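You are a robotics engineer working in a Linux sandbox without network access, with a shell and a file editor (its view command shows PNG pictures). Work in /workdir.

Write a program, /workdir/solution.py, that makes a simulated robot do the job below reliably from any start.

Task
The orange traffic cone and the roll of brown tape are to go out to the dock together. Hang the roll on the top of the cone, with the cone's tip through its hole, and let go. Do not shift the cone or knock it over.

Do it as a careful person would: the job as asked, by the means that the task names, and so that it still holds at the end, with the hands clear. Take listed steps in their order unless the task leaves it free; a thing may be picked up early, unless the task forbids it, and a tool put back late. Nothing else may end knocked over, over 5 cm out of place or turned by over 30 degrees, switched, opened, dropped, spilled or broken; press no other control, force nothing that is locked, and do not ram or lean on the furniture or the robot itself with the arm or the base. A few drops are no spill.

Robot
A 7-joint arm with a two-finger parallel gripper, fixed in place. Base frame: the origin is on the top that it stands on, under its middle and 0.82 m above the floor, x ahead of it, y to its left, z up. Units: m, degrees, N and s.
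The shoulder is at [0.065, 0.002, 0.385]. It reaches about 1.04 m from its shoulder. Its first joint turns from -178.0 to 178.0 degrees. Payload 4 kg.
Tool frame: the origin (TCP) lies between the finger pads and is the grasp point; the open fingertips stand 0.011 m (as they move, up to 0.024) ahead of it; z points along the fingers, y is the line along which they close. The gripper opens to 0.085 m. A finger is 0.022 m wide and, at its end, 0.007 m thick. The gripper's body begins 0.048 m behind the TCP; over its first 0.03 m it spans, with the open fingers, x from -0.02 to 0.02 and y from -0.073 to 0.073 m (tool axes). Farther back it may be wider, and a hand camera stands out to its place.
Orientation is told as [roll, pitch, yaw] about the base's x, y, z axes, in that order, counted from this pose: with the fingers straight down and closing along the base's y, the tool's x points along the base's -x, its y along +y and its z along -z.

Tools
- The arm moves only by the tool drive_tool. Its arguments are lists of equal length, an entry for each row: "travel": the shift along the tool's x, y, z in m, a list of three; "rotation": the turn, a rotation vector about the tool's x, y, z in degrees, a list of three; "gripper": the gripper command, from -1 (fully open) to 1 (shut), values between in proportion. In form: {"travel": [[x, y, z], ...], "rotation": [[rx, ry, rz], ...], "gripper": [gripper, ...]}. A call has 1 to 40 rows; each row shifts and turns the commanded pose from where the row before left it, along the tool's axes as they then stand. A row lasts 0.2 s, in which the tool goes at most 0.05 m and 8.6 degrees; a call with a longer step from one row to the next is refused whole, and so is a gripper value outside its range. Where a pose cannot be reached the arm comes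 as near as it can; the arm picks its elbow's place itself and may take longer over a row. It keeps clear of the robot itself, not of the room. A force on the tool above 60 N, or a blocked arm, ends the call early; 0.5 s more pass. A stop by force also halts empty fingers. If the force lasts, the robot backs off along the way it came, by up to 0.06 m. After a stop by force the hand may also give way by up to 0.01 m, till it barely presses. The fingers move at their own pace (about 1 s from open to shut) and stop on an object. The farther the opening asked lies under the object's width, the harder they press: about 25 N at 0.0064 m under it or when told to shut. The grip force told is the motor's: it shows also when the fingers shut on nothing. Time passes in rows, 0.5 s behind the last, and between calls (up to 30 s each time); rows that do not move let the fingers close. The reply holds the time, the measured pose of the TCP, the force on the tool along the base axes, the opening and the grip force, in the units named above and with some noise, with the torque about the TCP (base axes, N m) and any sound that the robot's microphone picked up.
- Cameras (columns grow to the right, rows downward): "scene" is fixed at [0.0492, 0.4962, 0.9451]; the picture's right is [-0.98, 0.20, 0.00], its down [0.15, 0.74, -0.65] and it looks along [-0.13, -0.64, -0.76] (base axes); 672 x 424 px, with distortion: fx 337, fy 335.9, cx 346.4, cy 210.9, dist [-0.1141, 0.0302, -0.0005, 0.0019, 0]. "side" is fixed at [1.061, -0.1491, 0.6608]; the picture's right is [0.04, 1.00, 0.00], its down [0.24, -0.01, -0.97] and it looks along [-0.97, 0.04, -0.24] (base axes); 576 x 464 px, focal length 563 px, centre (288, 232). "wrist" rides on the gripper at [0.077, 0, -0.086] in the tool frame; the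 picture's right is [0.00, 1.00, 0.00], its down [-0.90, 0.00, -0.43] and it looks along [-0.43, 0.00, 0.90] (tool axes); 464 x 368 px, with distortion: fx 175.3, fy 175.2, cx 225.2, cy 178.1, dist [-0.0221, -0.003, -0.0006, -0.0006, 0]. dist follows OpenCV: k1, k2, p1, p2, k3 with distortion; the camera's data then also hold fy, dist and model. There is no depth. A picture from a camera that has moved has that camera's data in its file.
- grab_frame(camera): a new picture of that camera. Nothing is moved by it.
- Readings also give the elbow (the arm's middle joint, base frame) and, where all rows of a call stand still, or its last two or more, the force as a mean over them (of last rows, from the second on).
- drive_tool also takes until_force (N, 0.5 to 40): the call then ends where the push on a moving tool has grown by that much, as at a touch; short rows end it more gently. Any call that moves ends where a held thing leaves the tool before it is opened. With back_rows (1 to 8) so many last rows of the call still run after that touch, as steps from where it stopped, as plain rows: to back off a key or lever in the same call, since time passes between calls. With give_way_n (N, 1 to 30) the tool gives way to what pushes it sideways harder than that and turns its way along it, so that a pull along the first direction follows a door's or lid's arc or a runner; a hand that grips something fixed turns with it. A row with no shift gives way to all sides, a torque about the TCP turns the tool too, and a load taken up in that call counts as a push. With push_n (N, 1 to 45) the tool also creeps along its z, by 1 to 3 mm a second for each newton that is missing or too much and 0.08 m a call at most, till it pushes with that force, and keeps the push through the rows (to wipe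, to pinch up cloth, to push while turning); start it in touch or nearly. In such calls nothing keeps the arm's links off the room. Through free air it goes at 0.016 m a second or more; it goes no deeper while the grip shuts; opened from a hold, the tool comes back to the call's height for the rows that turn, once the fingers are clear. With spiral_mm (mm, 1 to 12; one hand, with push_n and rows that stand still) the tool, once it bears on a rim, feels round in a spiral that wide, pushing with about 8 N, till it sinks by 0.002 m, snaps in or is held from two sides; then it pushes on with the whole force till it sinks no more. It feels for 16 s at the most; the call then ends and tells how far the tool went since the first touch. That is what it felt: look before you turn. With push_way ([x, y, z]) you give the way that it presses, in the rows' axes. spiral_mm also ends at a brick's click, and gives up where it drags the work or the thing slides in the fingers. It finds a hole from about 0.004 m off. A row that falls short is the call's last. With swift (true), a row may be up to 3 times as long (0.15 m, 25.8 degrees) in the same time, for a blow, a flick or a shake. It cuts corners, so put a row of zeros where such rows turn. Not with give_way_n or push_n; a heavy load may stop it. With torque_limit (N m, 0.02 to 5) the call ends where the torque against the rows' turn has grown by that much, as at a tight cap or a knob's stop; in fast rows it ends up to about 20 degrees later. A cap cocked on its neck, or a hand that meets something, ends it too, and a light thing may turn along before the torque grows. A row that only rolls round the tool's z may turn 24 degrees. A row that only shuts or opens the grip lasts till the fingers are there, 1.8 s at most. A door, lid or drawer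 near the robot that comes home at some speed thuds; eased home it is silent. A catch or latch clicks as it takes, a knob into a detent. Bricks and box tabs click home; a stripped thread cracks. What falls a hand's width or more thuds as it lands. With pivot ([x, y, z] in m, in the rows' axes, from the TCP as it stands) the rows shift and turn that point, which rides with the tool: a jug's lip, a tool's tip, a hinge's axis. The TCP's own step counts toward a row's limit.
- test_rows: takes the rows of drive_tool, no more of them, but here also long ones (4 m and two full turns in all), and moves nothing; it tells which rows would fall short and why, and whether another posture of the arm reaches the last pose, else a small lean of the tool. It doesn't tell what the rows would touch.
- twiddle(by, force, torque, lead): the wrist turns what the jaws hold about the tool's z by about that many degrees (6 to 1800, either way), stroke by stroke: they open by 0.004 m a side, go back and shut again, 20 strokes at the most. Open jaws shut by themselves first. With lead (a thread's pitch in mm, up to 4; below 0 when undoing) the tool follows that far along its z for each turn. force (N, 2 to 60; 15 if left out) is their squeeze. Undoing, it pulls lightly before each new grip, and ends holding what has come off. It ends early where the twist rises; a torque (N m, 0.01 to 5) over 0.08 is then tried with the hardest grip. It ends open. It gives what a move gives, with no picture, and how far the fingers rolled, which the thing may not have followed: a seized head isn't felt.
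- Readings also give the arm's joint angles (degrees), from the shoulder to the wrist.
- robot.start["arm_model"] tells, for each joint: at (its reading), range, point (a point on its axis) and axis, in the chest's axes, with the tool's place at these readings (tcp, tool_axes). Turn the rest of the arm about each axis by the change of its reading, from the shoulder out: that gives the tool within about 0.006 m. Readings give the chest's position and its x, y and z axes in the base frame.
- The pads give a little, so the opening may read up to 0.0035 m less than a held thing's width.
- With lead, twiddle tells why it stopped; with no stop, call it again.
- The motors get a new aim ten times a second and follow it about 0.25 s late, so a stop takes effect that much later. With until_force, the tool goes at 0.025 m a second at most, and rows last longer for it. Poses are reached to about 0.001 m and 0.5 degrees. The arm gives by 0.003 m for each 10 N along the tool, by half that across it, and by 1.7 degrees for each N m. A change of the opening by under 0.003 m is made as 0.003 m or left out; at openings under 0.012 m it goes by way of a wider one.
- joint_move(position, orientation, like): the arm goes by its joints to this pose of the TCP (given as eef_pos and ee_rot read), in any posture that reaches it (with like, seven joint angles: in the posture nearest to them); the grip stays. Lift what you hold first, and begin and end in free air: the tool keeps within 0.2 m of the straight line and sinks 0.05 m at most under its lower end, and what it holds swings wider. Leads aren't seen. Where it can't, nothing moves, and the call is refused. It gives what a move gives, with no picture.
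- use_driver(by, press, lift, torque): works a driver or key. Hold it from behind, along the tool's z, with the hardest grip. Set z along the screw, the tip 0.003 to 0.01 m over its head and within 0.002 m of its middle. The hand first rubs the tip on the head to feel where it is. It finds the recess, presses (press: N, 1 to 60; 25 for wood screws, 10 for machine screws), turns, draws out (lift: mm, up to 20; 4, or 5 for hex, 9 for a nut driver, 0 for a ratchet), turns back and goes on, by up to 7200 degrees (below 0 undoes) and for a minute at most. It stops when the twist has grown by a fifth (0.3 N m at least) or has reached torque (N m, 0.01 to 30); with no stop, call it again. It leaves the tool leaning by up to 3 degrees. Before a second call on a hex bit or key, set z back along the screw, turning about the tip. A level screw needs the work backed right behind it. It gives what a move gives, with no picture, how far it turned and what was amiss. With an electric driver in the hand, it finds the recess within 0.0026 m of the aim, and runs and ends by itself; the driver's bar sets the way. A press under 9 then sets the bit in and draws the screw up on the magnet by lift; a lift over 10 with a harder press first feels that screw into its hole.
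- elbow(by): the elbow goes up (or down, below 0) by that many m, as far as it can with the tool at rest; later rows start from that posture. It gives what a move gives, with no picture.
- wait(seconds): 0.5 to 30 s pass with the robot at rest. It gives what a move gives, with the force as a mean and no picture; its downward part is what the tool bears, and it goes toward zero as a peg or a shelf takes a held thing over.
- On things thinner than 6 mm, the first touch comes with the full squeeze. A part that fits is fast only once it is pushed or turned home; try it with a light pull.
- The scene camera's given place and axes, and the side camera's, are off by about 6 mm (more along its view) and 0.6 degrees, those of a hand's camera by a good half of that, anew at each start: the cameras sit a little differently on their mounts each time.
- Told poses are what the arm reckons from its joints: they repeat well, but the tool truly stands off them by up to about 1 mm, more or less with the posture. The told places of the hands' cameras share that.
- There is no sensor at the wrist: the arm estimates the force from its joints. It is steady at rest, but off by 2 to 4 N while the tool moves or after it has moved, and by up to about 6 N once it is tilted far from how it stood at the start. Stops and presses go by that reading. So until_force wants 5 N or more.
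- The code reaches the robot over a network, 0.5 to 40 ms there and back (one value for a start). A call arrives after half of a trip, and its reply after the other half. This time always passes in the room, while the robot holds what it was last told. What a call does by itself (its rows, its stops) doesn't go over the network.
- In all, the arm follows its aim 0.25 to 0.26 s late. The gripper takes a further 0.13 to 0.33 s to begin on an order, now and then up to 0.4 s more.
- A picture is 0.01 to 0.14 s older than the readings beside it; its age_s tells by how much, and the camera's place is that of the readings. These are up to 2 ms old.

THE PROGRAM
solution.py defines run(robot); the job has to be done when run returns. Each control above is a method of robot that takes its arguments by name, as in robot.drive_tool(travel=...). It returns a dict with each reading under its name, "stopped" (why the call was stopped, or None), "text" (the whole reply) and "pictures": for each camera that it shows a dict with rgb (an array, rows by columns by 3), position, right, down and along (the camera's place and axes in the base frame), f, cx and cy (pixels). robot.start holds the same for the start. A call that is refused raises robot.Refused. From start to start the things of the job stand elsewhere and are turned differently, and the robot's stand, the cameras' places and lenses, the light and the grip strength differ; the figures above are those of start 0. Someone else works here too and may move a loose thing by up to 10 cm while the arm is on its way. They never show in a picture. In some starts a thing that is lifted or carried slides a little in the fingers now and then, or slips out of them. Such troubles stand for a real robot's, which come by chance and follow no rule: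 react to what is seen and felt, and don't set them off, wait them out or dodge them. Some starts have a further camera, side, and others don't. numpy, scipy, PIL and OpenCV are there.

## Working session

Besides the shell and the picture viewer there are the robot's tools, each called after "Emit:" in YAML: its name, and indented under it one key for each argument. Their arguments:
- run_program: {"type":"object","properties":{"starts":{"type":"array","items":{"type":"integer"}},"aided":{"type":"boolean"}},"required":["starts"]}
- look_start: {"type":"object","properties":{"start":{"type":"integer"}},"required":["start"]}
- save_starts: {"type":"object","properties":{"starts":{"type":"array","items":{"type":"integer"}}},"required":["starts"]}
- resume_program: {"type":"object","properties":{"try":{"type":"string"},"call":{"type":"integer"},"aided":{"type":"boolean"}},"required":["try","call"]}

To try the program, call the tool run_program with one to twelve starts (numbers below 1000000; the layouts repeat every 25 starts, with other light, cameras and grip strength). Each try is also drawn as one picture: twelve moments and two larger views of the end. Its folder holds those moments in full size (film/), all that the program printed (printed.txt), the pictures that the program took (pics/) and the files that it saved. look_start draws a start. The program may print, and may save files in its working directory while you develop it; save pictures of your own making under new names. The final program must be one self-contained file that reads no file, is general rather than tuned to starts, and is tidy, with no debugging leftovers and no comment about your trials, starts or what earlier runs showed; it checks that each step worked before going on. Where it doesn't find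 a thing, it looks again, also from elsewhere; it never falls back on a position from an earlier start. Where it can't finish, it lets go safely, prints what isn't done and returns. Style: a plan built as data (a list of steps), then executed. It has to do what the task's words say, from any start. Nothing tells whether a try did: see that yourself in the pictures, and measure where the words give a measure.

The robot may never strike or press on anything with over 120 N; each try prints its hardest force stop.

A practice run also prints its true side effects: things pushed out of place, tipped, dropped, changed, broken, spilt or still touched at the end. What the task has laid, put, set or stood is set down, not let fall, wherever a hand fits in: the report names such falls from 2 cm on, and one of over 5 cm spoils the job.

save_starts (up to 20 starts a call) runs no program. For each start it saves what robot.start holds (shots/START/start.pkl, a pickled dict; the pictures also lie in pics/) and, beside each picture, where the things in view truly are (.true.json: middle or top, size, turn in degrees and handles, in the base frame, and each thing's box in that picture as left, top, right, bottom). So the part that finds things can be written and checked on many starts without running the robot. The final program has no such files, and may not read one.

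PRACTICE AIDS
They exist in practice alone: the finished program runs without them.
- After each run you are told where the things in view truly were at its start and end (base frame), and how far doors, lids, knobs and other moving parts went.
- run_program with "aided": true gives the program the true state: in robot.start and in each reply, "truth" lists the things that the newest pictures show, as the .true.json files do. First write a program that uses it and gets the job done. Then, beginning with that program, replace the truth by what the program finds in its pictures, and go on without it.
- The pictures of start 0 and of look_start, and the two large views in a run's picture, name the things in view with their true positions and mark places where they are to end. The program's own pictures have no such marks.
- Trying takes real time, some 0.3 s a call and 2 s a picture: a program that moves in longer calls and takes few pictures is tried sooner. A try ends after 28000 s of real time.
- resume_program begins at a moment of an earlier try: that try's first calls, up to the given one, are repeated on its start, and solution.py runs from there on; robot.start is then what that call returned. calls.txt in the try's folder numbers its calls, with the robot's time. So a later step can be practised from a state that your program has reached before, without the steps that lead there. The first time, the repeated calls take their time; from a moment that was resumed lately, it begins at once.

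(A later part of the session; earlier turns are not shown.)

View /tmp/a.png

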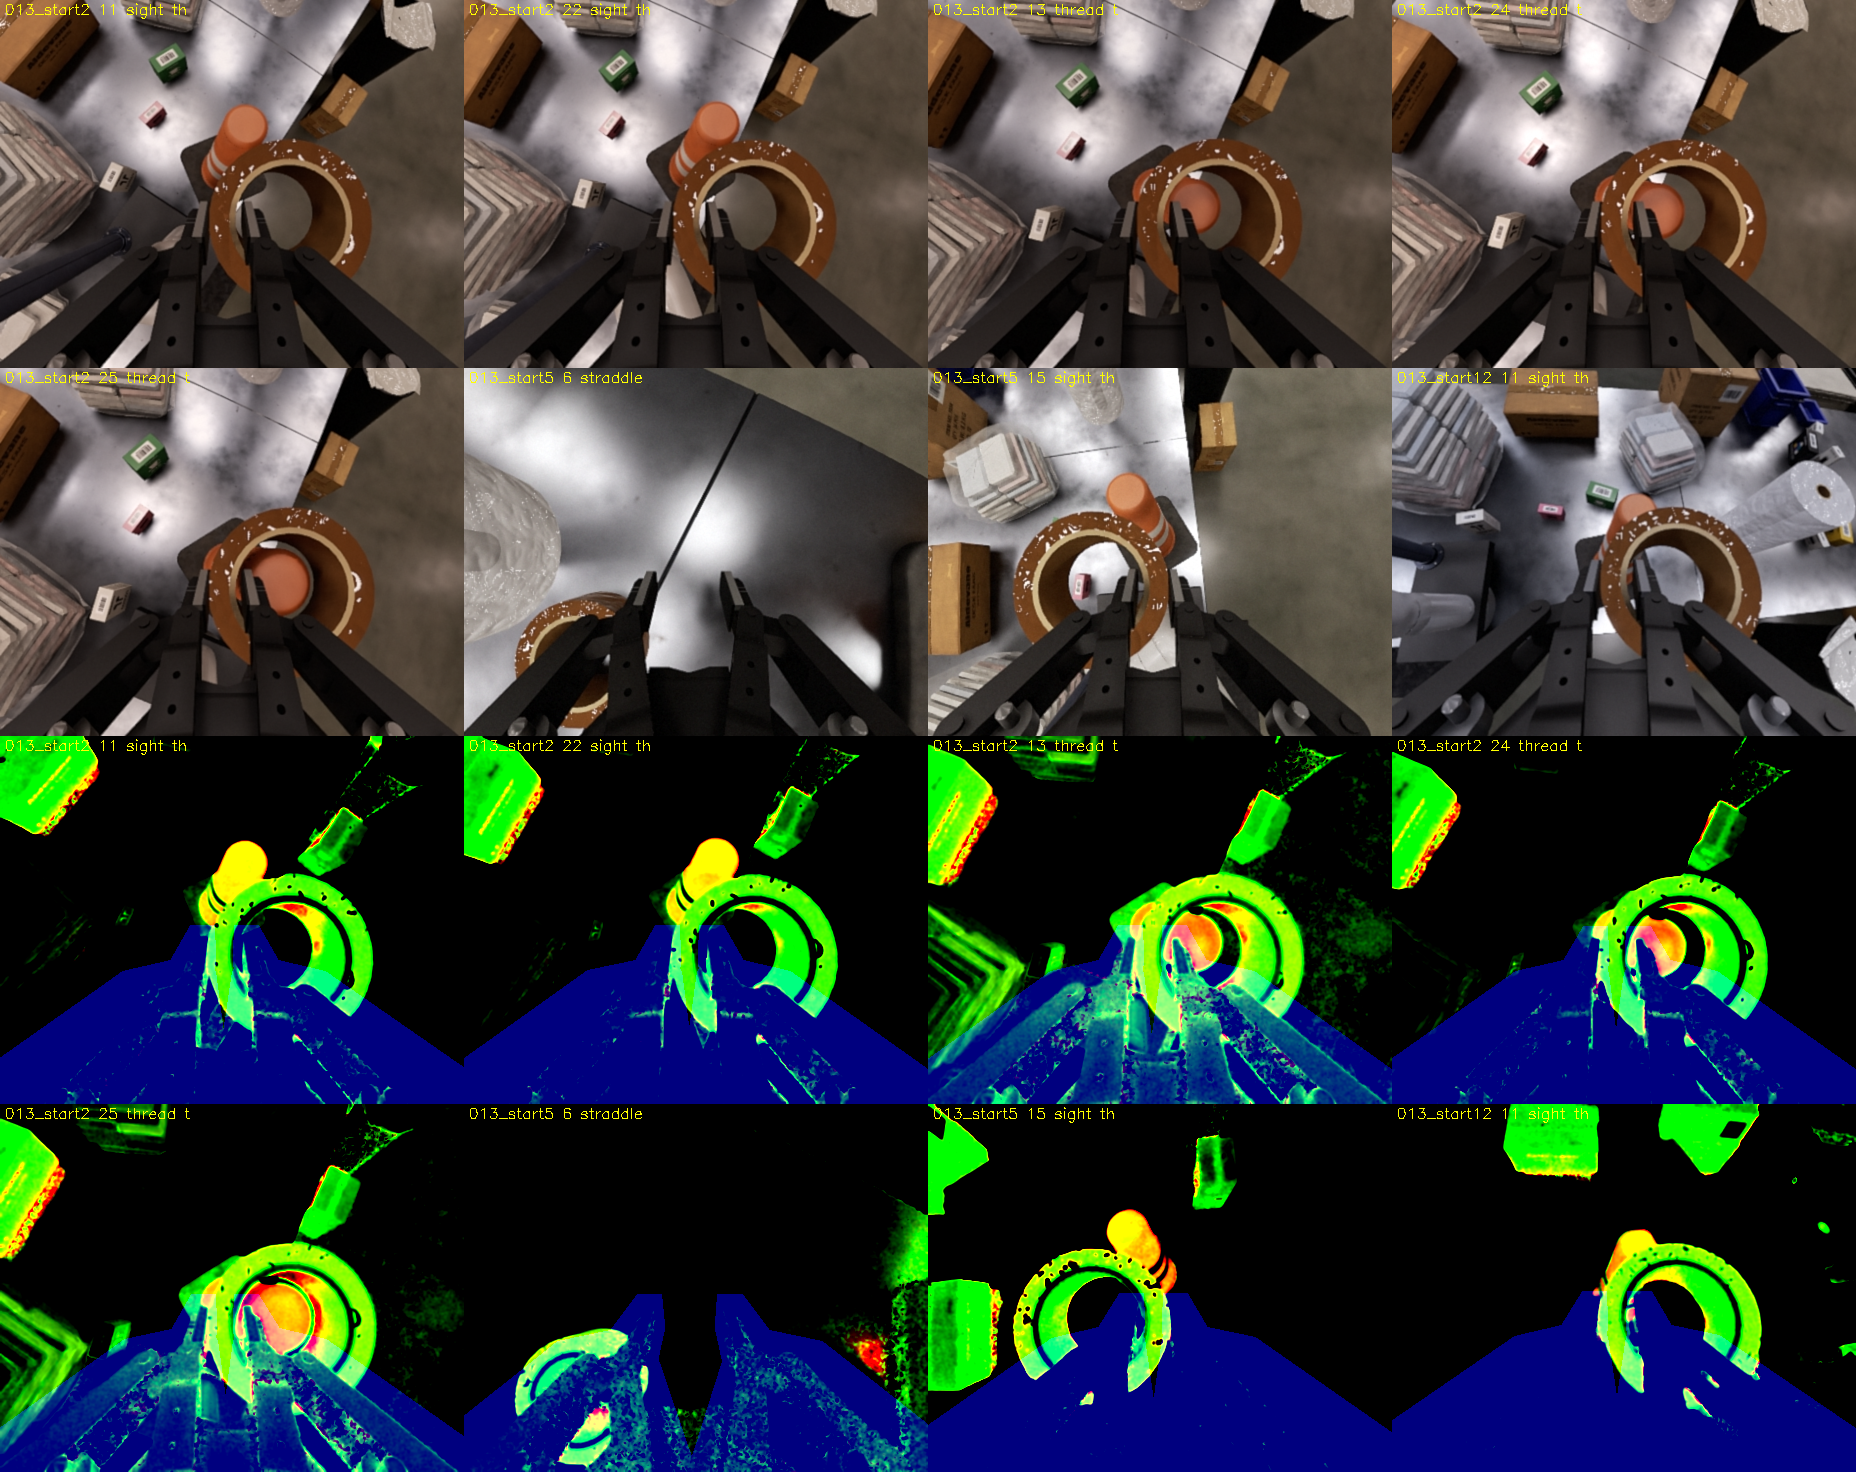

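```bash
cd /workdir/dev; wc -l *.py; cat build.sh; cat p1_head.py p2_arm.py
```

```text
   31 col.py
   25 geo.py
   55 hook.py
   44 kin.py
    4 ld.py
  139 p1_head.py
  269 p2_arm.py
  324 p3_see.py
  407 p4_job.py
   22 prof.py
   14 rl.py
    9 sheet.py
   10 show.py
   13 t_coarse.py
   23 t_plan.py
   18 util.py
   50 x1.py
   25 x2.py
   15 x3.py
   21 x4.py
 1518 total
cd /workdir/dev; cat p1_head.py p2_arm.py p3_see.py p4_job.py hook.py > ../solution.py; python3 -c "import ast;ast.parse(open('../solution.py').read())"
"""Hang the roll of tape on the traffic cone.

The roll is wider than the jaws, so it is pinched by its wall, with the hand
slanted along the wall. On the cone it leans a little toward the hand, which
leaves room for the inner finger until the roll is nearly seated.
"""
from collections import Counter, namedtuple

import cv2
import numpy as np
from scipy import ndimage, sparse
from scipy.optimize import least_squares
from scipy.sparse.csgraph import dijkstra
from scipy.spatial import KDTree
from scipy.spatial.transform import Rotation

UP = np.array([0.0, 0.0, 1.0])
FINGERS_DOWN = np.diag([-1.0, 1.0, -1.0])

# The two things of the job (m).
ROLL_OUTER, ROLL_INNER, ROLL_HEIGHT = 0.0555, 0.0378, 0.048
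CORE_RADIUS = 0.040           # middle of the pale card core
ROLL_WALL = ROLL_OUTER - ROLL_INNER
CONE_HEIGHT, CONE_TIP_RADIUS, CONE_TAPER = 0.46, 0.0297, 0.1065
TIP_ROUNDING = 0.009
CONE_FOOT_RADIUS, CONE_FOOT_HEIGHT = 0.17, 0.035
SEAT_HEIGHT = 0.429           # middle of the roll when it hangs on the cone
GOODS_HEIGHT = 0.40           # other goods may stand this tall wherever the bench has not been seen

# The robot's own stand, arm and hand (m).
PLATE_LOW, PLATE_HIGH = np.array([-0.09, -0.125, 0.07]), np.array([0.12, 0.22, 0.10])
MAST, MAST_RADIUS = np.array([-0.055, 0.17]), 0.028
MAST_HEAD, MAST_HEAD_RADIUS = np.array([-0.03, 0.17, 0.85]), 0.07
FULL_OPENING, FINGER_REACH, FINGER_HALF_WIDTH = 0.085, 0.0235, 0.011
UPPER_ARM_BALLS, UPPER_ARM_RADIUS = np.linspace(0, 1, 8)[1:], 0.06
FOREARM_BALLS = np.array([  # share of its length, offset along the elbow's axis, radius
    [0.18, 0.030, 0.042], [0.33, 0.022, 0.042], [0.48, 0.005, 0.042], [0.64, 0, 0.042],
    [0.80, 0, 0.046], [1.0, 0, 0.056]])
HAND_BALLS = np.array([  # x, y, z in the tool frame, radius
    [0, 0, -0.26, 0.050], [0, 0, -0.21, 0.045], [0, 0, -0.16, 0.045], [0, 0, -0.11, 0.045],
    [0.08, 0, -0.095, 0.028], [-0.045, 0, -0.095, 0.025],
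    [0.06, 0.025, -0.155, 0.028], [0.06, -0.025, -0.155, 0.028],
    [0, 0.04, -0.07, 0.027], [0, -0.04, -0.07, 0.027],
    [0, 0.032, -0.03, 0.022], [0, -0.032, -0.03, 0.022],
    [0, 0.022, 0.008, 0.015], [0, -0.022, 0.008, 0.015]])

# How the job is done.
SLANTS = (30.0, 20.0, 42.0)   # degrees from the vertical along the wall, the best first
BITE = 0.016                  # how far the fingers reach down the wall
LEAN = 6.0                    # degrees, the cone's half angle
APPROACH_OPENING = 0.048
HOVER = 0.10
PANS = ((0.07, 0.0), (0.0, -0.07))
OFF_CENTRE = 0.0036           # of the leaning roll's middle, toward the hand
VIEW_HEIGHT, VIEW_BACK = 0.535, 0.11
ABOVE_HEIGHT, ENTERED_HEIGHT = 0.502, 0.47
FINGER_DIP = 0.008            # how far the inner finger fits down beside the tip


class Setback(Exception):
    """A step did not work out; the plan goes on at the step named by `resume`."""

    def __init__(self, reason, resume=None):
        super().__init__(reason)
        self.resume = resume


# ---------------------------------------------------------------- geometry

def unit(v):
    return v / np.linalg.norm(v, axis=-1, keepdims=True)


def turn(axis, degrees):
    return Rotation.from_rotvec(np.asarray(axis, float) * degrees, degrees=True).as_matrix()


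def heading(degrees):
    return np.array([np.cos(np.radians(degrees)), np.sin(np.radians(degrees)), 0.0])


def angle_between(a, b):
    return np.degrees(np.arccos(np.clip(np.sum(a * b, axis=-1), -1, 1)))


def cross_axes(axis):
    """Two unit vectors square to the axis (or to each of several axes) and to each other."""
    first = unit(np.cross(axis, [0.31, 0.47, 0.11]))
    return first, np.cross(axis, first)


def spokes(axis, count):
    first, second = cross_axes(axis)
    angles = np.linspace(0, 2 * np.pi, count, endpoint=False)[:, None]
    return first[..., None, :] * np.cos(angles) + second[..., None, :] * np.sin(angles)


def tilted_axes(spacing):
    """Directions all over the upper half sphere, about that many degrees apart."""
    axes = []
    for tilt in np.radians(np.linspace(0, 90, round(90 / spacing) + 1)):
        count = max(round(360 / spacing * np.sin(tilt)), 1)
        axes += list(np.cos(tilt) * UP + np.sin(tilt) * spokes(UP, count))
    return np.array(axes)


def lattice(*lines):
    return np.stack(np.meshgrid(*lines, indexing="ij"), -1)


def around(reach, step):
    return np.arange(-round(reach / step), round(reach / step) + 1) * step


def half_height(axis):
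    """How high the roll's middle is when it rests with its axis that way."""
    return ROLL_HEIGHT / 2 * abs(axis[2]) + ROLL_OUTER * np.hypot(axis[0], axis[1])


def cone_radius(z):
    return CONE_TIP_RADIUS + CONE_TAPER * (CONE_HEIGHT - z)


def tool_pose(reading):
    rotation = Rotation.from_euler("xyz", reading["ee_rot"], degrees=True).as_matrix()
    return np.array(reading["eef_pos"], float), rotation @ FINGERS_DOWN


def wall_grasp(centre, axis, outward, side, slant):
    """Tool pose that pinches the roll's wall where `outward` points, from the end `axis`."""
    y = side * outward
    along = np.cross(axis, y)
    s, c = np.sin(np.radians(slant)), np.cos(np.radians(slant))
    rotation = np.column_stack([c * along + s * axis, y, s * along - c * axis])
    height = ROLL_HEIGHT / 2 - BITE + FINGER_REACH * c + FINGER_HALF_WIDTH * s
    shift = BITE * s / c / 2 - FINGER_REACH * s
    radius = ROLL_INNER + ROLL_WALL / 2 - 0.001
    return centre + radius * outward + height * axis + shift * along, rotation


# ---------------------------------------------------------------- the arm and its room

class Arm:
    """Kinematics for many postures (rows of joint angles in radians) at once."""

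    def __init__(self, start):
        model = start["arm_model"]
        chest = np.array(start["chest axes"], float).T
        self.home = np.radians(model["at"])
        self.low, self.high = np.radians(model["range"]).T
        self.points = np.array(model["point"]) @ chest.T + start["chest position"]
        self.axes = unit(np.array(model["axis"]) @ chest.T)
        self.skews = [np.cross(np.eye(3), axis) for axis in self.axes]
        self.tcp, self.rotation = tool_pose(start)

    def forward(self, q):
        """TCP, tool axes, joint points and joint axes."""
        q = np.atleast_2d(q)
        rotation, shift = np.tile(np.eye(3), (len(q), 1, 1)), np.zeros((len(q), 3))
        points, axes = [], []
        for point, axis, skew, change in zip(self.points, self.axes, self.skews, (q - self.home).T):
            points.append(rotation @ point + shift)
            axes.append(rotation @ axis)
            change = change[:, None, None]
            rotation = rotation @ (np.eye(3) + np.sin(change) * skew + (1 - np.cos(change)) * (skew @ skew))
            shift = points[-1] - rotation @ point
        return rotation @ self.tcp + shift, rotation @ self.rotation, np.stack(points, 1), np.stack(axes, 1)

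    def inverse(self, position, rotation, seeds, rounds=30):
        """Postures near the seeds for the given poses, and which of them reach."""
        q = np.atleast_2d(seeds).copy()
        for _ in range(rounds):
            tcp, tool, points, axes = self.forward(q)
            twist = Rotation.from_matrix(rotation @ tool.transpose(0, 2, 1)).as_rotvec()
            error = np.hstack([position - tcp, 0.3 * twist])
            jacobian = np.concatenate([np.cross(axes, tcp[:, None] - points), 0.3 * axes], 2)
            gram = jacobian.transpose(0, 2, 1) @ jacobian + 1e-4 * np.eye(6)
            step = (jacobian @ np.linalg.solve(gram, error[..., None]))[..., 0]
            step *= np.minimum(1, 0.4 / (np.abs(step).max(1, keepdims=True) + 1e-12))
            q = np.clip(q + step, self.low + 0.03, self.high - 0.03)
        return q, np.linalg.norm(error, axis=1) < 5e-4

    def seeds(self, positions, rng):
        """Random elbow-up postures that face the given places."""
        q = np.radians(rng.uniform([-60, -10, -80, 25, -70, 30, -170], [60, 70, 80, 130, 70, 110, 170],
                                   (len(positions), 7)))
        offsets = positions - self.points[0]
        q[:, 0] += np.arctan2(offsets[:, 1], offsets[:, 0])
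        return np.clip(q, self.low + 0.1, self.high - 0.1)

    def slack(self, q):
        """Degrees left to the nearest joint limit, or to a straight elbow."""
        to_limit = np.degrees(np.minimum(q - self.low, self.high - q).min(-1))
        return np.minimum(to_limit, np.degrees(q[..., 3]) / 2 - 6)

    def balls(self, q):
        """Centres and radii of balls that cover the upper arm, the forearm and the hand; and the tool's pose."""
        tcp, tool, points, axes = self.forward(q)
        shoulder, elbow, wrist = points[:, [1]], points[:, [3]], points[:, [5]]
        upper = shoulder + UPPER_ARM_BALLS[:, None] * (elbow - shoulder)
        fore = elbow + FOREARM_BALLS[:, [0]] * (wrist - elbow) + FOREARM_BALLS[:, [1]] * axes[:, [3]]
        hand = tcp[:, None] + HAND_BALLS[:, :3] @ tool.transpose(0, 2, 1)
        radii = np.r_[np.full(len(UPPER_ARM_BALLS), UPPER_ARM_RADIUS), FOREARM_BALLS[:, 2], HAND_BALLS[:, 3]]
        return np.concatenate([upper, fore, hand], 1), radii, tcp, tool


class Room:
    """What the arm has to keep clear of: its stand, the cone and the goods on the bench."""

    CELL = 0.02

    def __init__(self, arm):
        self.arm = arm
        self.cone = None    # its place on the bench
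        self.load = None    # centre and axis of the held roll, in the tool frame
        self.stand_margin = 0.0
        self.voxels = lattice(around(1.2, self.CELL), around(1.2, self.CELL), np.arange(29) * self.CELL)
        self.heights = self.gaps = None
        self.forget_goods()

    def set_heights(self, heights):
        self.heights = heights
        self.gaps = self.CELL * ndimage.distance_transform_edt(self.voxels[..., 2] > heights[..., None] + 1e-6)

    def forget_goods(self):
        from_base = np.linalg.norm(self.voxels[:, :, 0, :2] - self.arm.points[0, :2], axis=-1)
        self.set_heights(np.where(from_base < 0.16, 0.0, GOODS_HEIGHT))

    def take_in(self, relief):
        """Goods stand on the bench, so none is taller than the lowest line of sight over it."""
        lowest = np.where(relief.in_sight(self.voxels), self.voxels[..., 2], GOODS_HEIGHT).min(-1)
        self.set_heights(np.minimum(self.heights, lowest))

    def gap_to_goods(self, p):
        index = np.moveaxis((p - self.voxels[0, 0, 0]) / self.CELL, -1, 0)
        return np.minimum(ndimage.map_coordinates(self.gaps, index, order=1, mode="nearest"), p[..., 2])

    def gap_to_stand(self, p):
        plate = np.linalg.norm(np.maximum(np.maximum(PLATE_LOW - p, p - PLATE_HIGH), 0), axis=-1)
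        mast = np.hypot(np.linalg.norm(p[..., :2] - MAST, axis=-1), np.maximum(p[..., 2] - MAST_HEAD[2], 0))
        head = np.linalg.norm(p - MAST_HEAD, axis=-1) - MAST_HEAD_RADIUS
        return np.minimum(plate, np.minimum(mast - MAST_RADIUS, head) - self.stand_margin)

    def gap_to_column(self, p):
        shoulder = self.arm.points[1]
        across = np.linalg.norm(p[..., :2] - self.arm.points[0, :2], axis=-1)
        return np.hypot(across, np.maximum(p[..., 2] - shoulder[2], 0)) - 0.065

    def gap_to_cone(self, p):
        if self.cone is None:
            from_base = np.linalg.norm(p[..., :2] - self.arm.points[0, :2], axis=-1)
            return np.hypot(np.maximum(0.17 - from_base, 0), np.maximum(p[..., 2] - CONE_HEIGHT, 0))
        across, z = np.linalg.norm(p[..., :2] - self.cone[:2], axis=-1), p[..., 2]
        body = np.hypot(np.maximum(across - cone_radius(np.minimum(z, CONE_HEIGHT)), 0),
                        np.maximum(z - CONE_HEIGHT, 0))
        foot = np.hypot(np.maximum(across - CONE_FOOT_RADIUS, 0), np.maximum(z - CONE_FOOT_HEIGHT, 0))
        return np.minimum(body, foot)

    def clearance(self, q, at_cone=False, at_bench=False):
        """Least gap (m) in each posture; the fingers and the load may be let near their work."""
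        centres, radii, tcp, tool = self.arm.balls(q)
        if self.load is not None and not (at_cone or at_bench):
            centres = np.concatenate([centres, (tcp + tool @ self.load[0])[:, None]], 1)
            radii = np.r_[radii, ROLL_OUTER + 0.005]
        elbow, hand = len(UPPER_ARM_BALLS) - 1, -len(HAND_BALLS) - 2
        fingers = -6 if at_cone else -4 if at_bench else None
        checks = [(self.gap_to_stand, slice(None)), (self.gap_to_column, slice(hand, None)),
                  (self.gap_to_goods, slice(elbow, fingers)), (self.gap_to_cone, slice(fingers if at_cone else None))]
        return np.min([(gap(centres[:, part]) - radii[part]).min(1) for gap, part in checks], axis=0)


class Planner:
    """Chooses postures and joint paths that keep the arm clear."""

    def __init__(self, arm, room):
        self.arm, self.room = arm, room
        self.rng = np.random.default_rng(0)

    def choose(self, ways, now, costs=0.0, tries=16, **allowed):
        """The best of several straight tool moves, each a list of places and one orientation.

        Returns its index and the posture to begin it in, or None.
        """
        index = np.repeat(np.arange(len(ways)), tries)
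        places = np.array([way[0] for way in ways])[index]
        rotations = np.array([way[1] for way in ways])[index]
        first, fine = self.arm.inverse(places[:, 0], rotations, self.arm.seeds(places[:, 0], self.rng))
        index, places, rotations, first = index[fine], places[fine], rotations[fine], first[fine]
        if not len(index):
            return None
        q, gap, slack = first, self.room.clearance(first, **allowed), self.arm.slack(first)
        for k in range(1, places.shape[1]):
            q, fine = self.arm.inverse(places[:, k], rotations, q, rounds=6)
            gap = np.minimum(gap, np.where(fine, self.room.clearance(q, **allowed), -1))
            slack = np.minimum(slack, self.arm.slack(q))
        cost = (np.broadcast_to(costs, len(ways))[index] + 100 * np.maximum(0.06 - gap, 0)
                + 0.2 * np.maximum(15 - slack, 0) + 0.15 * np.linalg.norm(first - now, axis=1))
        cost[(gap < 0.005) | (slack < 2.5)] = np.inf
        best = np.argmin(cost)
        self.last = (gap[best], slack[best], cost[best])  # DEV
        return (index[best], first[best]) if np.isfinite(cost[best]) else None

    def leg_costs(self, a, b, ends):
        """Cost of straight joint moves from postures a to postures b; infinite where not clear.

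        Next to the ends of the whole path the gap may be as small as it is there.
        """
        q = np.linspace(a, b, 24, axis=1).reshape(-1, 7)
        gap = self.room.clearance(q)
        needed = self.room.clearance(ends) - 0.006 + 0.1 * np.linalg.norm(q[:, None] - ends, axis=-1)
        blocked = (gap < np.minimum(needed.min(1), 0.03)).reshape(len(a), -1).any(1)
        tcp, tool, _, _ = self.arm.forward(q)
        dear = 1 + 150 * np.maximum(0.08 - gap, 0)
        if self.room.load is not None:
            dear += np.maximum(angle_between(tool @ self.room.load[1], UP) - 20, 0) / 10
        steps = np.linalg.norm(np.diff(tcp.reshape(len(a), -1, 3), axis=1), axis=-1)
        steps += np.linalg.norm(b - a, axis=1, keepdims=True) / 150
        return np.where(blocked, np.inf, 0.1 + (steps * dear.reshape(len(a), -1)[:, 1:]).sum(1))

    def cheapest(self, nodes, pairs):
        """The cheapest route from the first posture to the last along the paired ones, or None."""
        i, j = np.array(sorted({(min(pair), max(pair)) for pair in pairs if pair[0] != pair[1]})).T
        last = len(nodes) - 1
        graph = sparse.csr_matrix((self.leg_costs(nodes[i], nodes[j], nodes[[0, last]]), (i, j)), (last + 1, last + 1))
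        costs, following = dijkstra(graph, directed=False, indices=last, return_predecessors=True)
        if not np.isfinite(costs[0]):
            return None
        route = [0]
        while route[-1] != last:
            route.append(following[route[-1]])
        return nodes[route]

    def path(self, start, goal):
        """Postures that lead from start to goal through a random roadmap, or None."""
        if self.room.clearance(np.linspace(start, goal, 40)).min() > 0.06:
            return [goal]
        for spread, count in ((0.4, 300), (0.7, 600), (1.0, 1200)):
            share = np.clip(self.rng.uniform(-0.2, 1.2, (5000, 1)), 0, 1)
            nodes = start + share * (goal - start) + self.rng.normal(0, spread, (5000, 7)) * self.rng.random((5000, 1))
            nodes = np.clip(nodes, self.arm.low + 0.06, self.arm.high - 0.06)
            nodes = np.r_[[start], nodes[(self.room.clearance(nodes) > 0.03) & (nodes[:, 3] > 0.2)][:count], [goal]]
            near = KDTree(nodes).query(nodes, min(7, len(nodes)))[1]
            route = self.cheapest(nodes, [(i, j) for i, row in enumerate(near) for j in (0, len(nodes) - 1, *row)])
            if route is not None:
                return self.shortened(self.shortened(route))[1:]
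        return None

    def shortened(self, route):
        nodes = np.r_[np.linspace(route[:-1], route[1:], 3, endpoint=False, axis=1).reshape(-1, 7), route[-1:]]
        shorter = self.cheapest(nodes, [(i, j) for i in range(len(nodes)) for j in range(i)])
        return route if shorter is None else shorter


class Hand:
    """Moves the tool and remembers the newest readings."""

    def __init__(self, robot, arm, planner):
        self.robot, self.arm, self.planner = robot, arm, planner
        self.reading = robot.start
        self.command = -1.0

    @property
    def pose(self):
        return tool_pose(self.reading)

    @property
    def joints(self):
        return np.radians(self.reading["joint angles"])

    @property
    def opening(self):
        return self.reading["grip_width"]

    def set_opening(self, opening):
        self.command = float(np.clip(1 - 2 * opening / FULL_OPENING, -1, 1))
        still = [[0.0, 0.0, 0.0]] * 3
        self.reading = self.robot.drive_tool(travel=still, rotation=still, gripper=[self.command] * 3)

    def glide(self, position, rotation=None, step=0.02, **options):
        """A straight move of the TCP; returns why it was stopped, or None."""
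        here, tool = self.pose
        twist = Rotation.from_matrix(tool.T @ (tool if rotation is None else rotation)).as_rotvec(degrees=True)
        shift = position - here
        rows = int(np.clip(np.ceil(max(np.linalg.norm(shift) / step, np.linalg.norm(twist) / 4)), 1, 40))
        travel = [((tool @ turn(twist, k / rows)).T @ shift / rows).tolist() for k in range(rows)]
        self.reading = self.robot.drive_tool(travel=travel, rotation=[(twist / rows).tolist()] * rows,
                                             gripper=[self.command] * rows, **options)
        return self.reading["stopped"]

    def legs(self, goal):
        """Splits a clear joint path to the goal into short moves."""
        route = self.planner.path(self.joints, goal)
        if route is None:
            raise Setback("no clear way for the arm")
        q = self.joints
        for target in route:
            tcp = self.arm.forward(np.linspace(q, target, 10))[0]
            length = np.linalg.norm(np.diff(tcp, axis=0), axis=1).sum()
            count = int(np.ceil(max(length / 0.25, np.degrees(np.abs(target - q)).max() / 60, 1)))
            yield from np.linspace(q, target, count + 1)[1:]
            q = target

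    def swing(self, q):
        tcp, tool, _, _ = self.arm.forward(q)
        angles = Rotation.from_matrix(tool[0] @ FINGERS_DOWN).as_euler("xyz", degrees=True)
        self.reading = self.robot.joint_move(position=tcp[0].tolist(), orientation=angles.tolist(),
                                             like=np.degrees(q).tolist())
```

```bash
cd /workdir/dev; cat p3_see.py
```

```text
# ---------------------------------------------------------------- seeing

def ramp(value, low, high):
    return np.clip((value - low) / (high - low), 0, 1)


def white_balanced(rgb):
    """Scales the channels so that the greyish pixels become grey."""
    rgb = rgb.astype(np.float32)
    pixels = rgb[::3, ::3].reshape(-1, 3)
    pixels = pixels[(pixels.sum(1) > 90) & (pixels.max(1) < 245)]
    gains = np.ones(3, np.float32)
    for tolerance in (0.12, 0.07, 0.05):
        shares = pixels * gains / (pixels * gains).sum(1, keepdims=True)
        greyish = shares[np.ptp(shares, axis=1) < tolerance]
        if len(greyish) > 100:
            gains *= 1 / 3 / np.median(greyish, axis=0)
    return rgb * gains


class Picture:
    """A camera's picture with its geometry and colour maps."""

    def __init__(self, data, shift=0.0):
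        self.position = np.array(data["position"], float) + shift
        self.axes = np.array([data["right"], data["down"], data["along"]], float)
        self.focal = np.array([data["f"], data.get("fy", data["f"])], float)
        self.centre = np.array([data["cx"], data["cy"]], float)
        self.dist = np.array(data.get("dist", np.zeros(5)), float)
        rgb = white_balanced(data["rgb"])
        self.grey = rgb.mean(-1)
        self.redness = rgb[..., 0] - rgb[..., 2]
        r, g, b = cv2.split(cv2.GaussianBlur(rgb, (0, 0), 1.0))
        warmth, hue = (r - b) / (r + g + b + 15), (g - b) / np.maximum(r - b, 1)
        self.warm = ramp(warmth, 0.04, 0.10)
        self.brown = self.warm * ramp(hue, 0.26, 0.34) * ramp(hue, 0.64, 0.53)
        self.orange = ramp(warmth, 0.06, 0.16) * ramp(hue, 0.10, 0.22) * ramp(hue, 0.48, 0.39)
        self.near_brown = ndimage.maximum_filter(self.brown, 81)
        self.hidden = np.zeros(self.grey.shape, np.float32)

    def project(self, points):
        local = (points - self.position) @ self.axes.T
        x, y = np.moveaxis(np.clip(local[..., :2] / np.maximum(local[..., 2:], 1e-3), -2, 2), -1, 0)
        k1, k2, p1, p2, k3 = self.dist
        rr = np.minimum(x * x + y * y, 3.5)
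        scale = 1 + rr * (k1 + rr * (k2 + rr * k3))
        bent = [x * scale + 2 * p1 * x * y + p2 * (rr + 2 * x * x), y * scale + p1 * (rr + 2 * y * y) + 2 * p2 * x * y]
        return np.where(local[..., 2:] > 1e-3, np.stack(bent, -1) * self.focal + self.centre, -1e3)

    def read(self, image, points, outside=0.0):
        """The image's values where the points appear."""
        u, v = np.moveaxis(self.project(points), -1, 0)
        return ndimage.map_coordinates(image, [v, u], order=1, cval=outside)

    def hide_fingers(self, tcp, tool, opening):
        """Marks the pixels that the hand's own fingers cover."""
        tip, face = np.interp(opening, [0.02, 0.05, FULL_OPENING], [0.025, 0.022, 0.013]), opening / 2 - 0.002
        sections = [(0.013, face, face + 0.013, tip), (0.013, face, face + 0.018, tip - 0.037),
                    (0.018, face - 0.004, face + 0.036, tip - 0.05), (0.024, -0.002, 0.075, -0.075)]
        for side in (1, -1):
            for pair in zip(sections, sections[1:]):
                corners = [[sx * x, side * y, z] for x, y0, y1, z in pair for sx in (1, -1) for y in (y0, y1)]
                pixels = self.project(tcp + np.array(corners) @ tool.T).astype(np.int32)
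                cv2.fillConvexPoly(self.hidden, cv2.convexHull(pixels), 1.0)
        self.hidden = cv2.dilate(self.hidden, np.ones((7, 7)))


class Relief:
    """The height at which each of a camera's lines of sight ends, from pictures taken a little apart.

    Lines of sight are told by where they meet the plane of the bench.
    """

    STEP = 0.004

    def __init__(self, pictures):
        self.eye = pictures[0].position
        self.bench = lattice(around(0.92, self.STEP), around(0.92, self.STEP), [0.0])[:, :, 0] + self.eye * [1, 1, 0]
        first, *others = [self.laid_flat(picture) for picture in pictures]
        levels = self.eye[2] * (1 - 1 / np.arange(0.36, 3.6, 0.04))
        likeness = np.array([self.likeness(first, others, pictures[1:], level) for level in levels])
        best, peak = likeness.argmax(0), likeness.max(0)
        rival = np.where(np.abs(np.arange(len(levels))[:, None, None] - best) > 4, likeness, 0).max(0)
        steady = ndimage.maximum_filter(best, 3) - ndimage.minimum_filter(best, 3) <= 2
        patches, _ = ndimage.label((peak > 0.4) & (rival < peak - 0.12) & steady & (first[..., 1] > 0.5))
        matched = (patches > 0) & (np.bincount(patches.ravel())[patches] > 80)
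        heights = np.where(matched, np.maximum(levels[best], 0), np.inf)
        bridged = ndimage.grey_opening(heights, 33)
        self.heights = np.where(matched | (first[..., 1] < 0.5), heights, bridged)

    def laid_flat(self, picture):
        """The picture's fine texture, and where it is valid, on the plane of the bench."""
        texture = cv2.GaussianBlur(np.log(picture.grey + 20), (0, 0), 0.9)
        texture -= cv2.GaussianBlur(texture, (0, 0), 2.5)
        texture /= np.sqrt(cv2.GaussianBlur(texture ** 2, (0, 0), 3) + 0.004 ** 2)
        return np.dstack([picture.read(texture, self.bench), picture.read(1 - picture.hidden, self.bench)])

    def likeness(self, first, others, pictures, level):
        """How well the flat pictures agree if what they show lies at this level."""
        corner, agreement, power = self.bench[0, 0], 0.0, 0.0
        for other, picture in zip(others, pictures):
            near, far = 1 - level / self.eye[2], 1 / (1 - level / picture.position[2])
            shift = picture.position + (self.eye + (corner - self.eye) * near - picture.position) * far - corner
            moved = cv2.warpAffine(other, np.c_[np.eye(2) * near * far, shift[1::-1] / self.STEP], first.shape[:2],
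                                   flags=cv2.INTER_LINEAR | cv2.WARP_INVERSE_MAP)
            valid = first[..., 1] * moved[..., 1]
            agreement += 2 * valid * first[..., 0] * moved[..., 0]
            power += valid * (first[..., 0] ** 2 + moved[..., 0] ** 2)
        return cv2.GaussianBlur(agreement, (0, 0), 6) / (cv2.GaussianBlur(power, (0, 0), 6) + 0.4)

    def in_sight(self, points):
        """Which points the camera saw through."""
        stretch = self.eye[2] / np.maximum(self.eye[2] - points[..., 2:], 1e-3)
        index = (self.eye + (points - self.eye) * stretch - self.bench[0, 0])[..., :2] / self.STEP
        ends = ndimage.map_coordinates(ndimage.maximum_filter(self.heights, 7), np.moveaxis(index, -1, 0),
                                       order=0, cval=np.inf)
        return points[..., 2] > ends - 0.012

    def centres(self, half_height):
        """For the lines of sight: where the middle of a thing of that height would be."""
        tops, bench = self.heights[::2, ::2], self.bench[::2, ::2]
        raised = (tops > 2 * half_height + 0.03) & (tops < GOODS_HEIGHT)
        heights = np.where(raised, tops - half_height, half_height)
        return bench + (self.eye - bench) * heights[..., None] / self.eye[2]


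def roll_scores(picture, centres, axis=UP):
    """For each centre: the share of a roll's outline that is brown inside and plain outside."""
    scores = np.zeros(len(centres))
    likely = picture.read(picture.near_brown, centres) > 0.5
    rays = centres[likely] - picture.position
    pixel = np.linalg.norm(rays, axis=1)[:, None, None] / picture.focal[0]
    outward = spokes(unit(rays), 20)
    along = (outward @ axis)[..., None]
    rim = (centres[likely, None] + ROLL_OUTER * unit(outward - along * axis)
           + ROLL_HEIGHT / 2 * np.clip(8 * along, -1, 1) * axis)
    inside = picture.read(picture.brown, rim - (0.006 + 1.2 * pixel) * outward)
    outside = picture.read(picture.warm, rim + 0.008 * outward, outside=1.0)
    scores[likely] = (inside * (1 - outside)).mean(1)
    return scores


def cone_scores(picture, feet):
    """For each place on the bench: how well orange and white bands and plain flanks match."""
    scores = np.zeros(len(feet))
    likely = np.max([picture.read(picture.orange, feet + z * UP) for z in (0.12, 0.42)], axis=0) > 0.3
    feet = feet[likely]
    toward = unit((picture.position - feet) * [1, 1, 0])
    across = np.cross(UP, toward)

    def band(heights, angles, extra=0.0):
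        values = [picture.read(picture.orange, feet + z * UP + (cone_radius(z) + extra)
                               * (np.cos(a) * toward + np.sin(a) * across))
                  for z in heights for a in np.radians(angles)]
        return np.mean(values, axis=0)

    front, flanks = (-55, 0, 55), (-90, 90)
    orange = np.mean([band(heights, front) for heights in ((0.07, 0.16), (0.26, 0.285), (0.36, 0.40, 0.445))], axis=0)
    white = band((0.195, 0.235, 0.31, 0.33), front)
    beside = band((0.10, 0.16, 0.27, 0.37, 0.44), flanks, extra=0.015)
    scores[likely] = np.maximum(orange - white - beside, 0)
    return scores


def bench_places(height):
    return lattice(around(1.1, 0.007), around(1.1, 0.007), [height])[:, :, 0]


def best_places(score, pictures, grid, *arguments):
    """The places of the grid that match best over all pictures, as (score, place), the best first."""
    total = 0.0
    for picture in pictures:
        scores = score(picture, grid.reshape(-1, 3), *arguments).reshape(grid.shape[:2]) ** 2
        total = total + 0.5 * scores + 0.5 * ndimage.maximum_filter(scores, 5)
    total = ndimage.gaussian_filter(total, 0.7) * (np.linalg.norm(grid, axis=-1) < 1.1)
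    peaks = (total == ndimage.maximum_filter(total, 15)) & (total > 0)
    return sorted(zip(np.sqrt(total[peaks]), grid[peaks]), key=lambda peak: -peak[0])[:4]


def strongest(response, offsets, span):
    """For each profile: the offset of the response's peak within the span, and its height."""
    within = np.abs(offsets) <= span
    peak = np.argmax(response[:, within], axis=1)
    height = response[:, within].max(1)
    return offsets[within][peak], np.where((peak > 0) & (peak < within.sum() - 1), height, 0)


def image_normals(picture, points, tangents):
    along = unit(picture.project(points + 1e-3 * tangents) - picture.project(points) + 1e-9)
    return along[:, ::-1] * [1, -1]


def fit_roll(picture, centre, axis, tilt_doubt):
    """Fits the roll to its pale core and its outline.

    Returns its centre, its axis and the share of the visible core that was found in place.
    """
    step, count = 0.0002, 90
    offsets = np.arange(-80, 81) * step
    axis = expected = axis * np.sign(axis @ (picture.position - centre))
    for span in (0.007, 0.004, 0.002, 0.002):
        outward = spokes(axis, count)
        wall_seen = np.sum(outward * (picture.position - centre), axis=1) > ROLL_OUTER
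        core = CORE_RADIUS * outward + ROLL_HEIGHT / 2 * axis
        rim = ROLL_OUTER * outward + np.where(wall_seen, -1, 1)[:, None] * ROLL_HEIGHT / 2 * axis

        def profiles(image, ring):
            values = picture.read(image, centre + ring[:, None] + offsets[:, None] * outward[:, None])
            return ndimage.median_filter(values, (3, 1), mode="wrap")

        grey = ndimage.gaussian_filter1d(np.log(profiles(picture.grey, core) + 10), 5, axis=1)
        ridge = grey - (np.roll(grey, 20, 1) + np.roll(grey, -20, 1)) / 2
        ridge *= profiles(picture.warm, core + 0.006 * outward)
        core_shift, core_strength = strongest(ridge, offsets, span)
        fall = -ndimage.gaussian_filter1d(profiles(picture.redness, rim), 5, axis=1, order=1)
        rim_shift, rim_strength = strongest(fall * profiles(picture.warm, rim - 0.004 * outward), offsets, span)

        model, both = np.r_[core, rim], np.r_[outward, outward]
        found = centre + model + np.r_[core_shift, rim_shift][:, None] * both
        usable = np.r_[core_strength > 0.08, rim_strength > max(0.3, 0.4 * np.percentile(rim_strength, 70))]
        visible = picture.read(picture.hidden, found, outside=1.0) < 0.5
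        usable &= visible
        if usable[:count].mean() < 0.2:
            return centre, axis, 0.0
        weights = np.r_[np.ones(count), np.where(wall_seen, 0.4, 0.8)]
        pixels, normals = picture.project(found), image_normals(picture, found, np.cross(axis, both))
        pivots = np.array(cross_axes(axis))

        def misses(change):
            moved = centre + change[:3] + Rotation.from_rotvec(change[3:] @ pivots).apply(model)
            return np.sum((picture.project(moved) - pixels) * normals, axis=1)

        def residuals(change):
            miss = misses(change)[usable]
            tilt = Rotation.from_rotvec(change[3:] @ pivots).apply(axis) - expected
            return np.r_[weights[usable] * miss / (0.25 + miss ** 2) ** 0.25, tilt / np.radians(tilt_doubt)]

        change = least_squares(residuals, np.zeros(5), x_scale=[1e-3] * 3 + [0.02] * 2).x
        share = np.sum((usable & (np.abs(misses(change)) < 0.9))[:count]) / max(visible[:count].sum(), count / 2)
        centre, axis = centre + change[:3], Rotation.from_rotvec(change[3:] @ pivots).apply(axis)
    return centre, axis, share


def locate_roll(picture, centre, axis, reach):
    """The roll's centre and axis within reach of the given centre, or None; first tries the given axis."""
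    frame = np.array([*cross_axes(axis), axis])
    sight = unit(picture.position - centre)
    any_axis = [other for other in tilted_axes(18) if abs(other @ sight) > 0.3]
    for axes, step, depths, doubt in (([axis], 0.003, around(0.012, 0.006), 4.0),
                                      (any_axis, 0.005, around(0.036, 0.012), 15.0)):
        centres = centre + lattice(around(reach, step), around(reach, step), depths).reshape(-1, 3) @ frame
        scores = np.array([roll_scores(picture, centres, other) for other in axes])
        fits = [fit_roll(picture, centres[scores[k].argmax()], axes[k], doubt) for k in np.argsort(-scores.max(1))[:6]]
        found_centre, found_axis, share = max(fits, key=lambda fit: fit[2])
        locate_roll.last = share, len(axes)  # DEV
        if share > 0.55:
            return found_centre, found_axis
    return None


def cone_outline(picture, place, lowest):
    """Points along the outline of the cone above a height, as the picture's camera sees it."""
    bend = np.radians(np.linspace(0, 90, 10))
    heights = np.r_[lowest, CONE_HEIGHT - TIP_ROUNDING * (1 - np.sin(bend))]
    radii = np.r_[cone_radius(lowest), cone_radius(heights[1]) - TIP_ROUNDING * (1 - np.cos(bend))]
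    surface = (radii[:, None, None] * spokes(UP, 120) + heights[:, None, None] * UP).reshape(-1, 3) + place
    local = (surface - picture.position) @ picture.axes.T
    flat = local[:, :2] / np.maximum(local[:, 2:], 1e-3)
    ring = cv2.convexHull((1e3 * flat).astype(np.float32), returnPoints=False)[:, 0]
    ring = np.r_[ring, ring[0]]
    run = np.r_[0, np.cumsum(np.linalg.norm(np.diff(flat[ring], axis=0), axis=1))]
    marks = np.linspace(0, run[-1], 140, endpoint=False)
    points = np.stack([np.interp(marks, run, column) for column in surface[ring].T], 1)
    tangents = unit(np.roll(points, -1, 0) - np.roll(points, 1, 0))
    outward = unit(np.cross(tangents, points - picture.position))
    outward *= np.sign(np.sum(outward * (points - place - (lowest + 0.03) * UP), axis=1))[:, None]
    upper = points[:, 2] > lowest + 0.005
    return points[upper], tangents[upper], outward[upper]


def behind_roll(picture, points, roll):
    """Which points the roll covers in the picture."""
    centre, axis = roll
    rays = points - picture.position
    radii = []
    for face in (centre + ROLL_HEIGHT / 2 * axis, centre - ROLL_HEIGHT / 2 * axis):
        share = np.minimum((face - picture.position) @ axis / (rays @ axis), 1)
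        offset = picture.position + share[:, None] * rays - face
        radii.append(np.linalg.norm(np.cross(offset, axis), axis=1))
    return (np.max(radii, axis=0) > ROLL_INNER - 0.001) & (np.min(radii, axis=0) < ROLL_OUTER + 0.002)


def fit_cone(picture, place, spans, roll=None):
    """Fits the cone's place to the outline of its top; returns it and the outline points that agree."""
    step = 0.0002
    offsets = np.arange(-110, 111) * step
    for span in spans:
        points, tangents, outward = cone_outline(picture, place, 0.355)
        across = points[:, None] + offsets[:, None] * outward[:, None]
        fall = -ndimage.gaussian_filter1d(picture.read(picture.redness, across), 5, axis=1, order=1)
        fall *= picture.read(picture.orange, across - 0.003 * outward[:, None])
        shift, strength = strongest(fall, offsets, span)
        found = points + shift[:, None] * outward
        usable = (strength > max(0.8, 0.3 * strength.max()))
        usable &= picture.read(picture.hidden, found, outside=1.0) < 0.5
        if roll is not None:
            usable &= ~behind_roll(picture, found, roll)
        if usable.sum() < 10:
            return place, 0
        points, outward, shift = points[usable], outward[usable], shift[usable]

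        def misses(change):
            return (outward[:, :2] @ change[:2] + change[2]) - 1e3 * shift

        def residuals(change):
            miss = misses(change)
            return np.r_[miss / (0.25 + miss ** 2) ** 0.25, change[:2] / 10, change[2] / 0.25]

        change = least_squares(residuals, np.zeros(3)).x
        place = place + 1e-3 * np.r_[change[:2], 0]
    fit_cone.last = change[2], np.median(np.abs(misses(change)))  # DEV
    return place, int(np.sum(np.abs(misses(change)) < 1.0))
```

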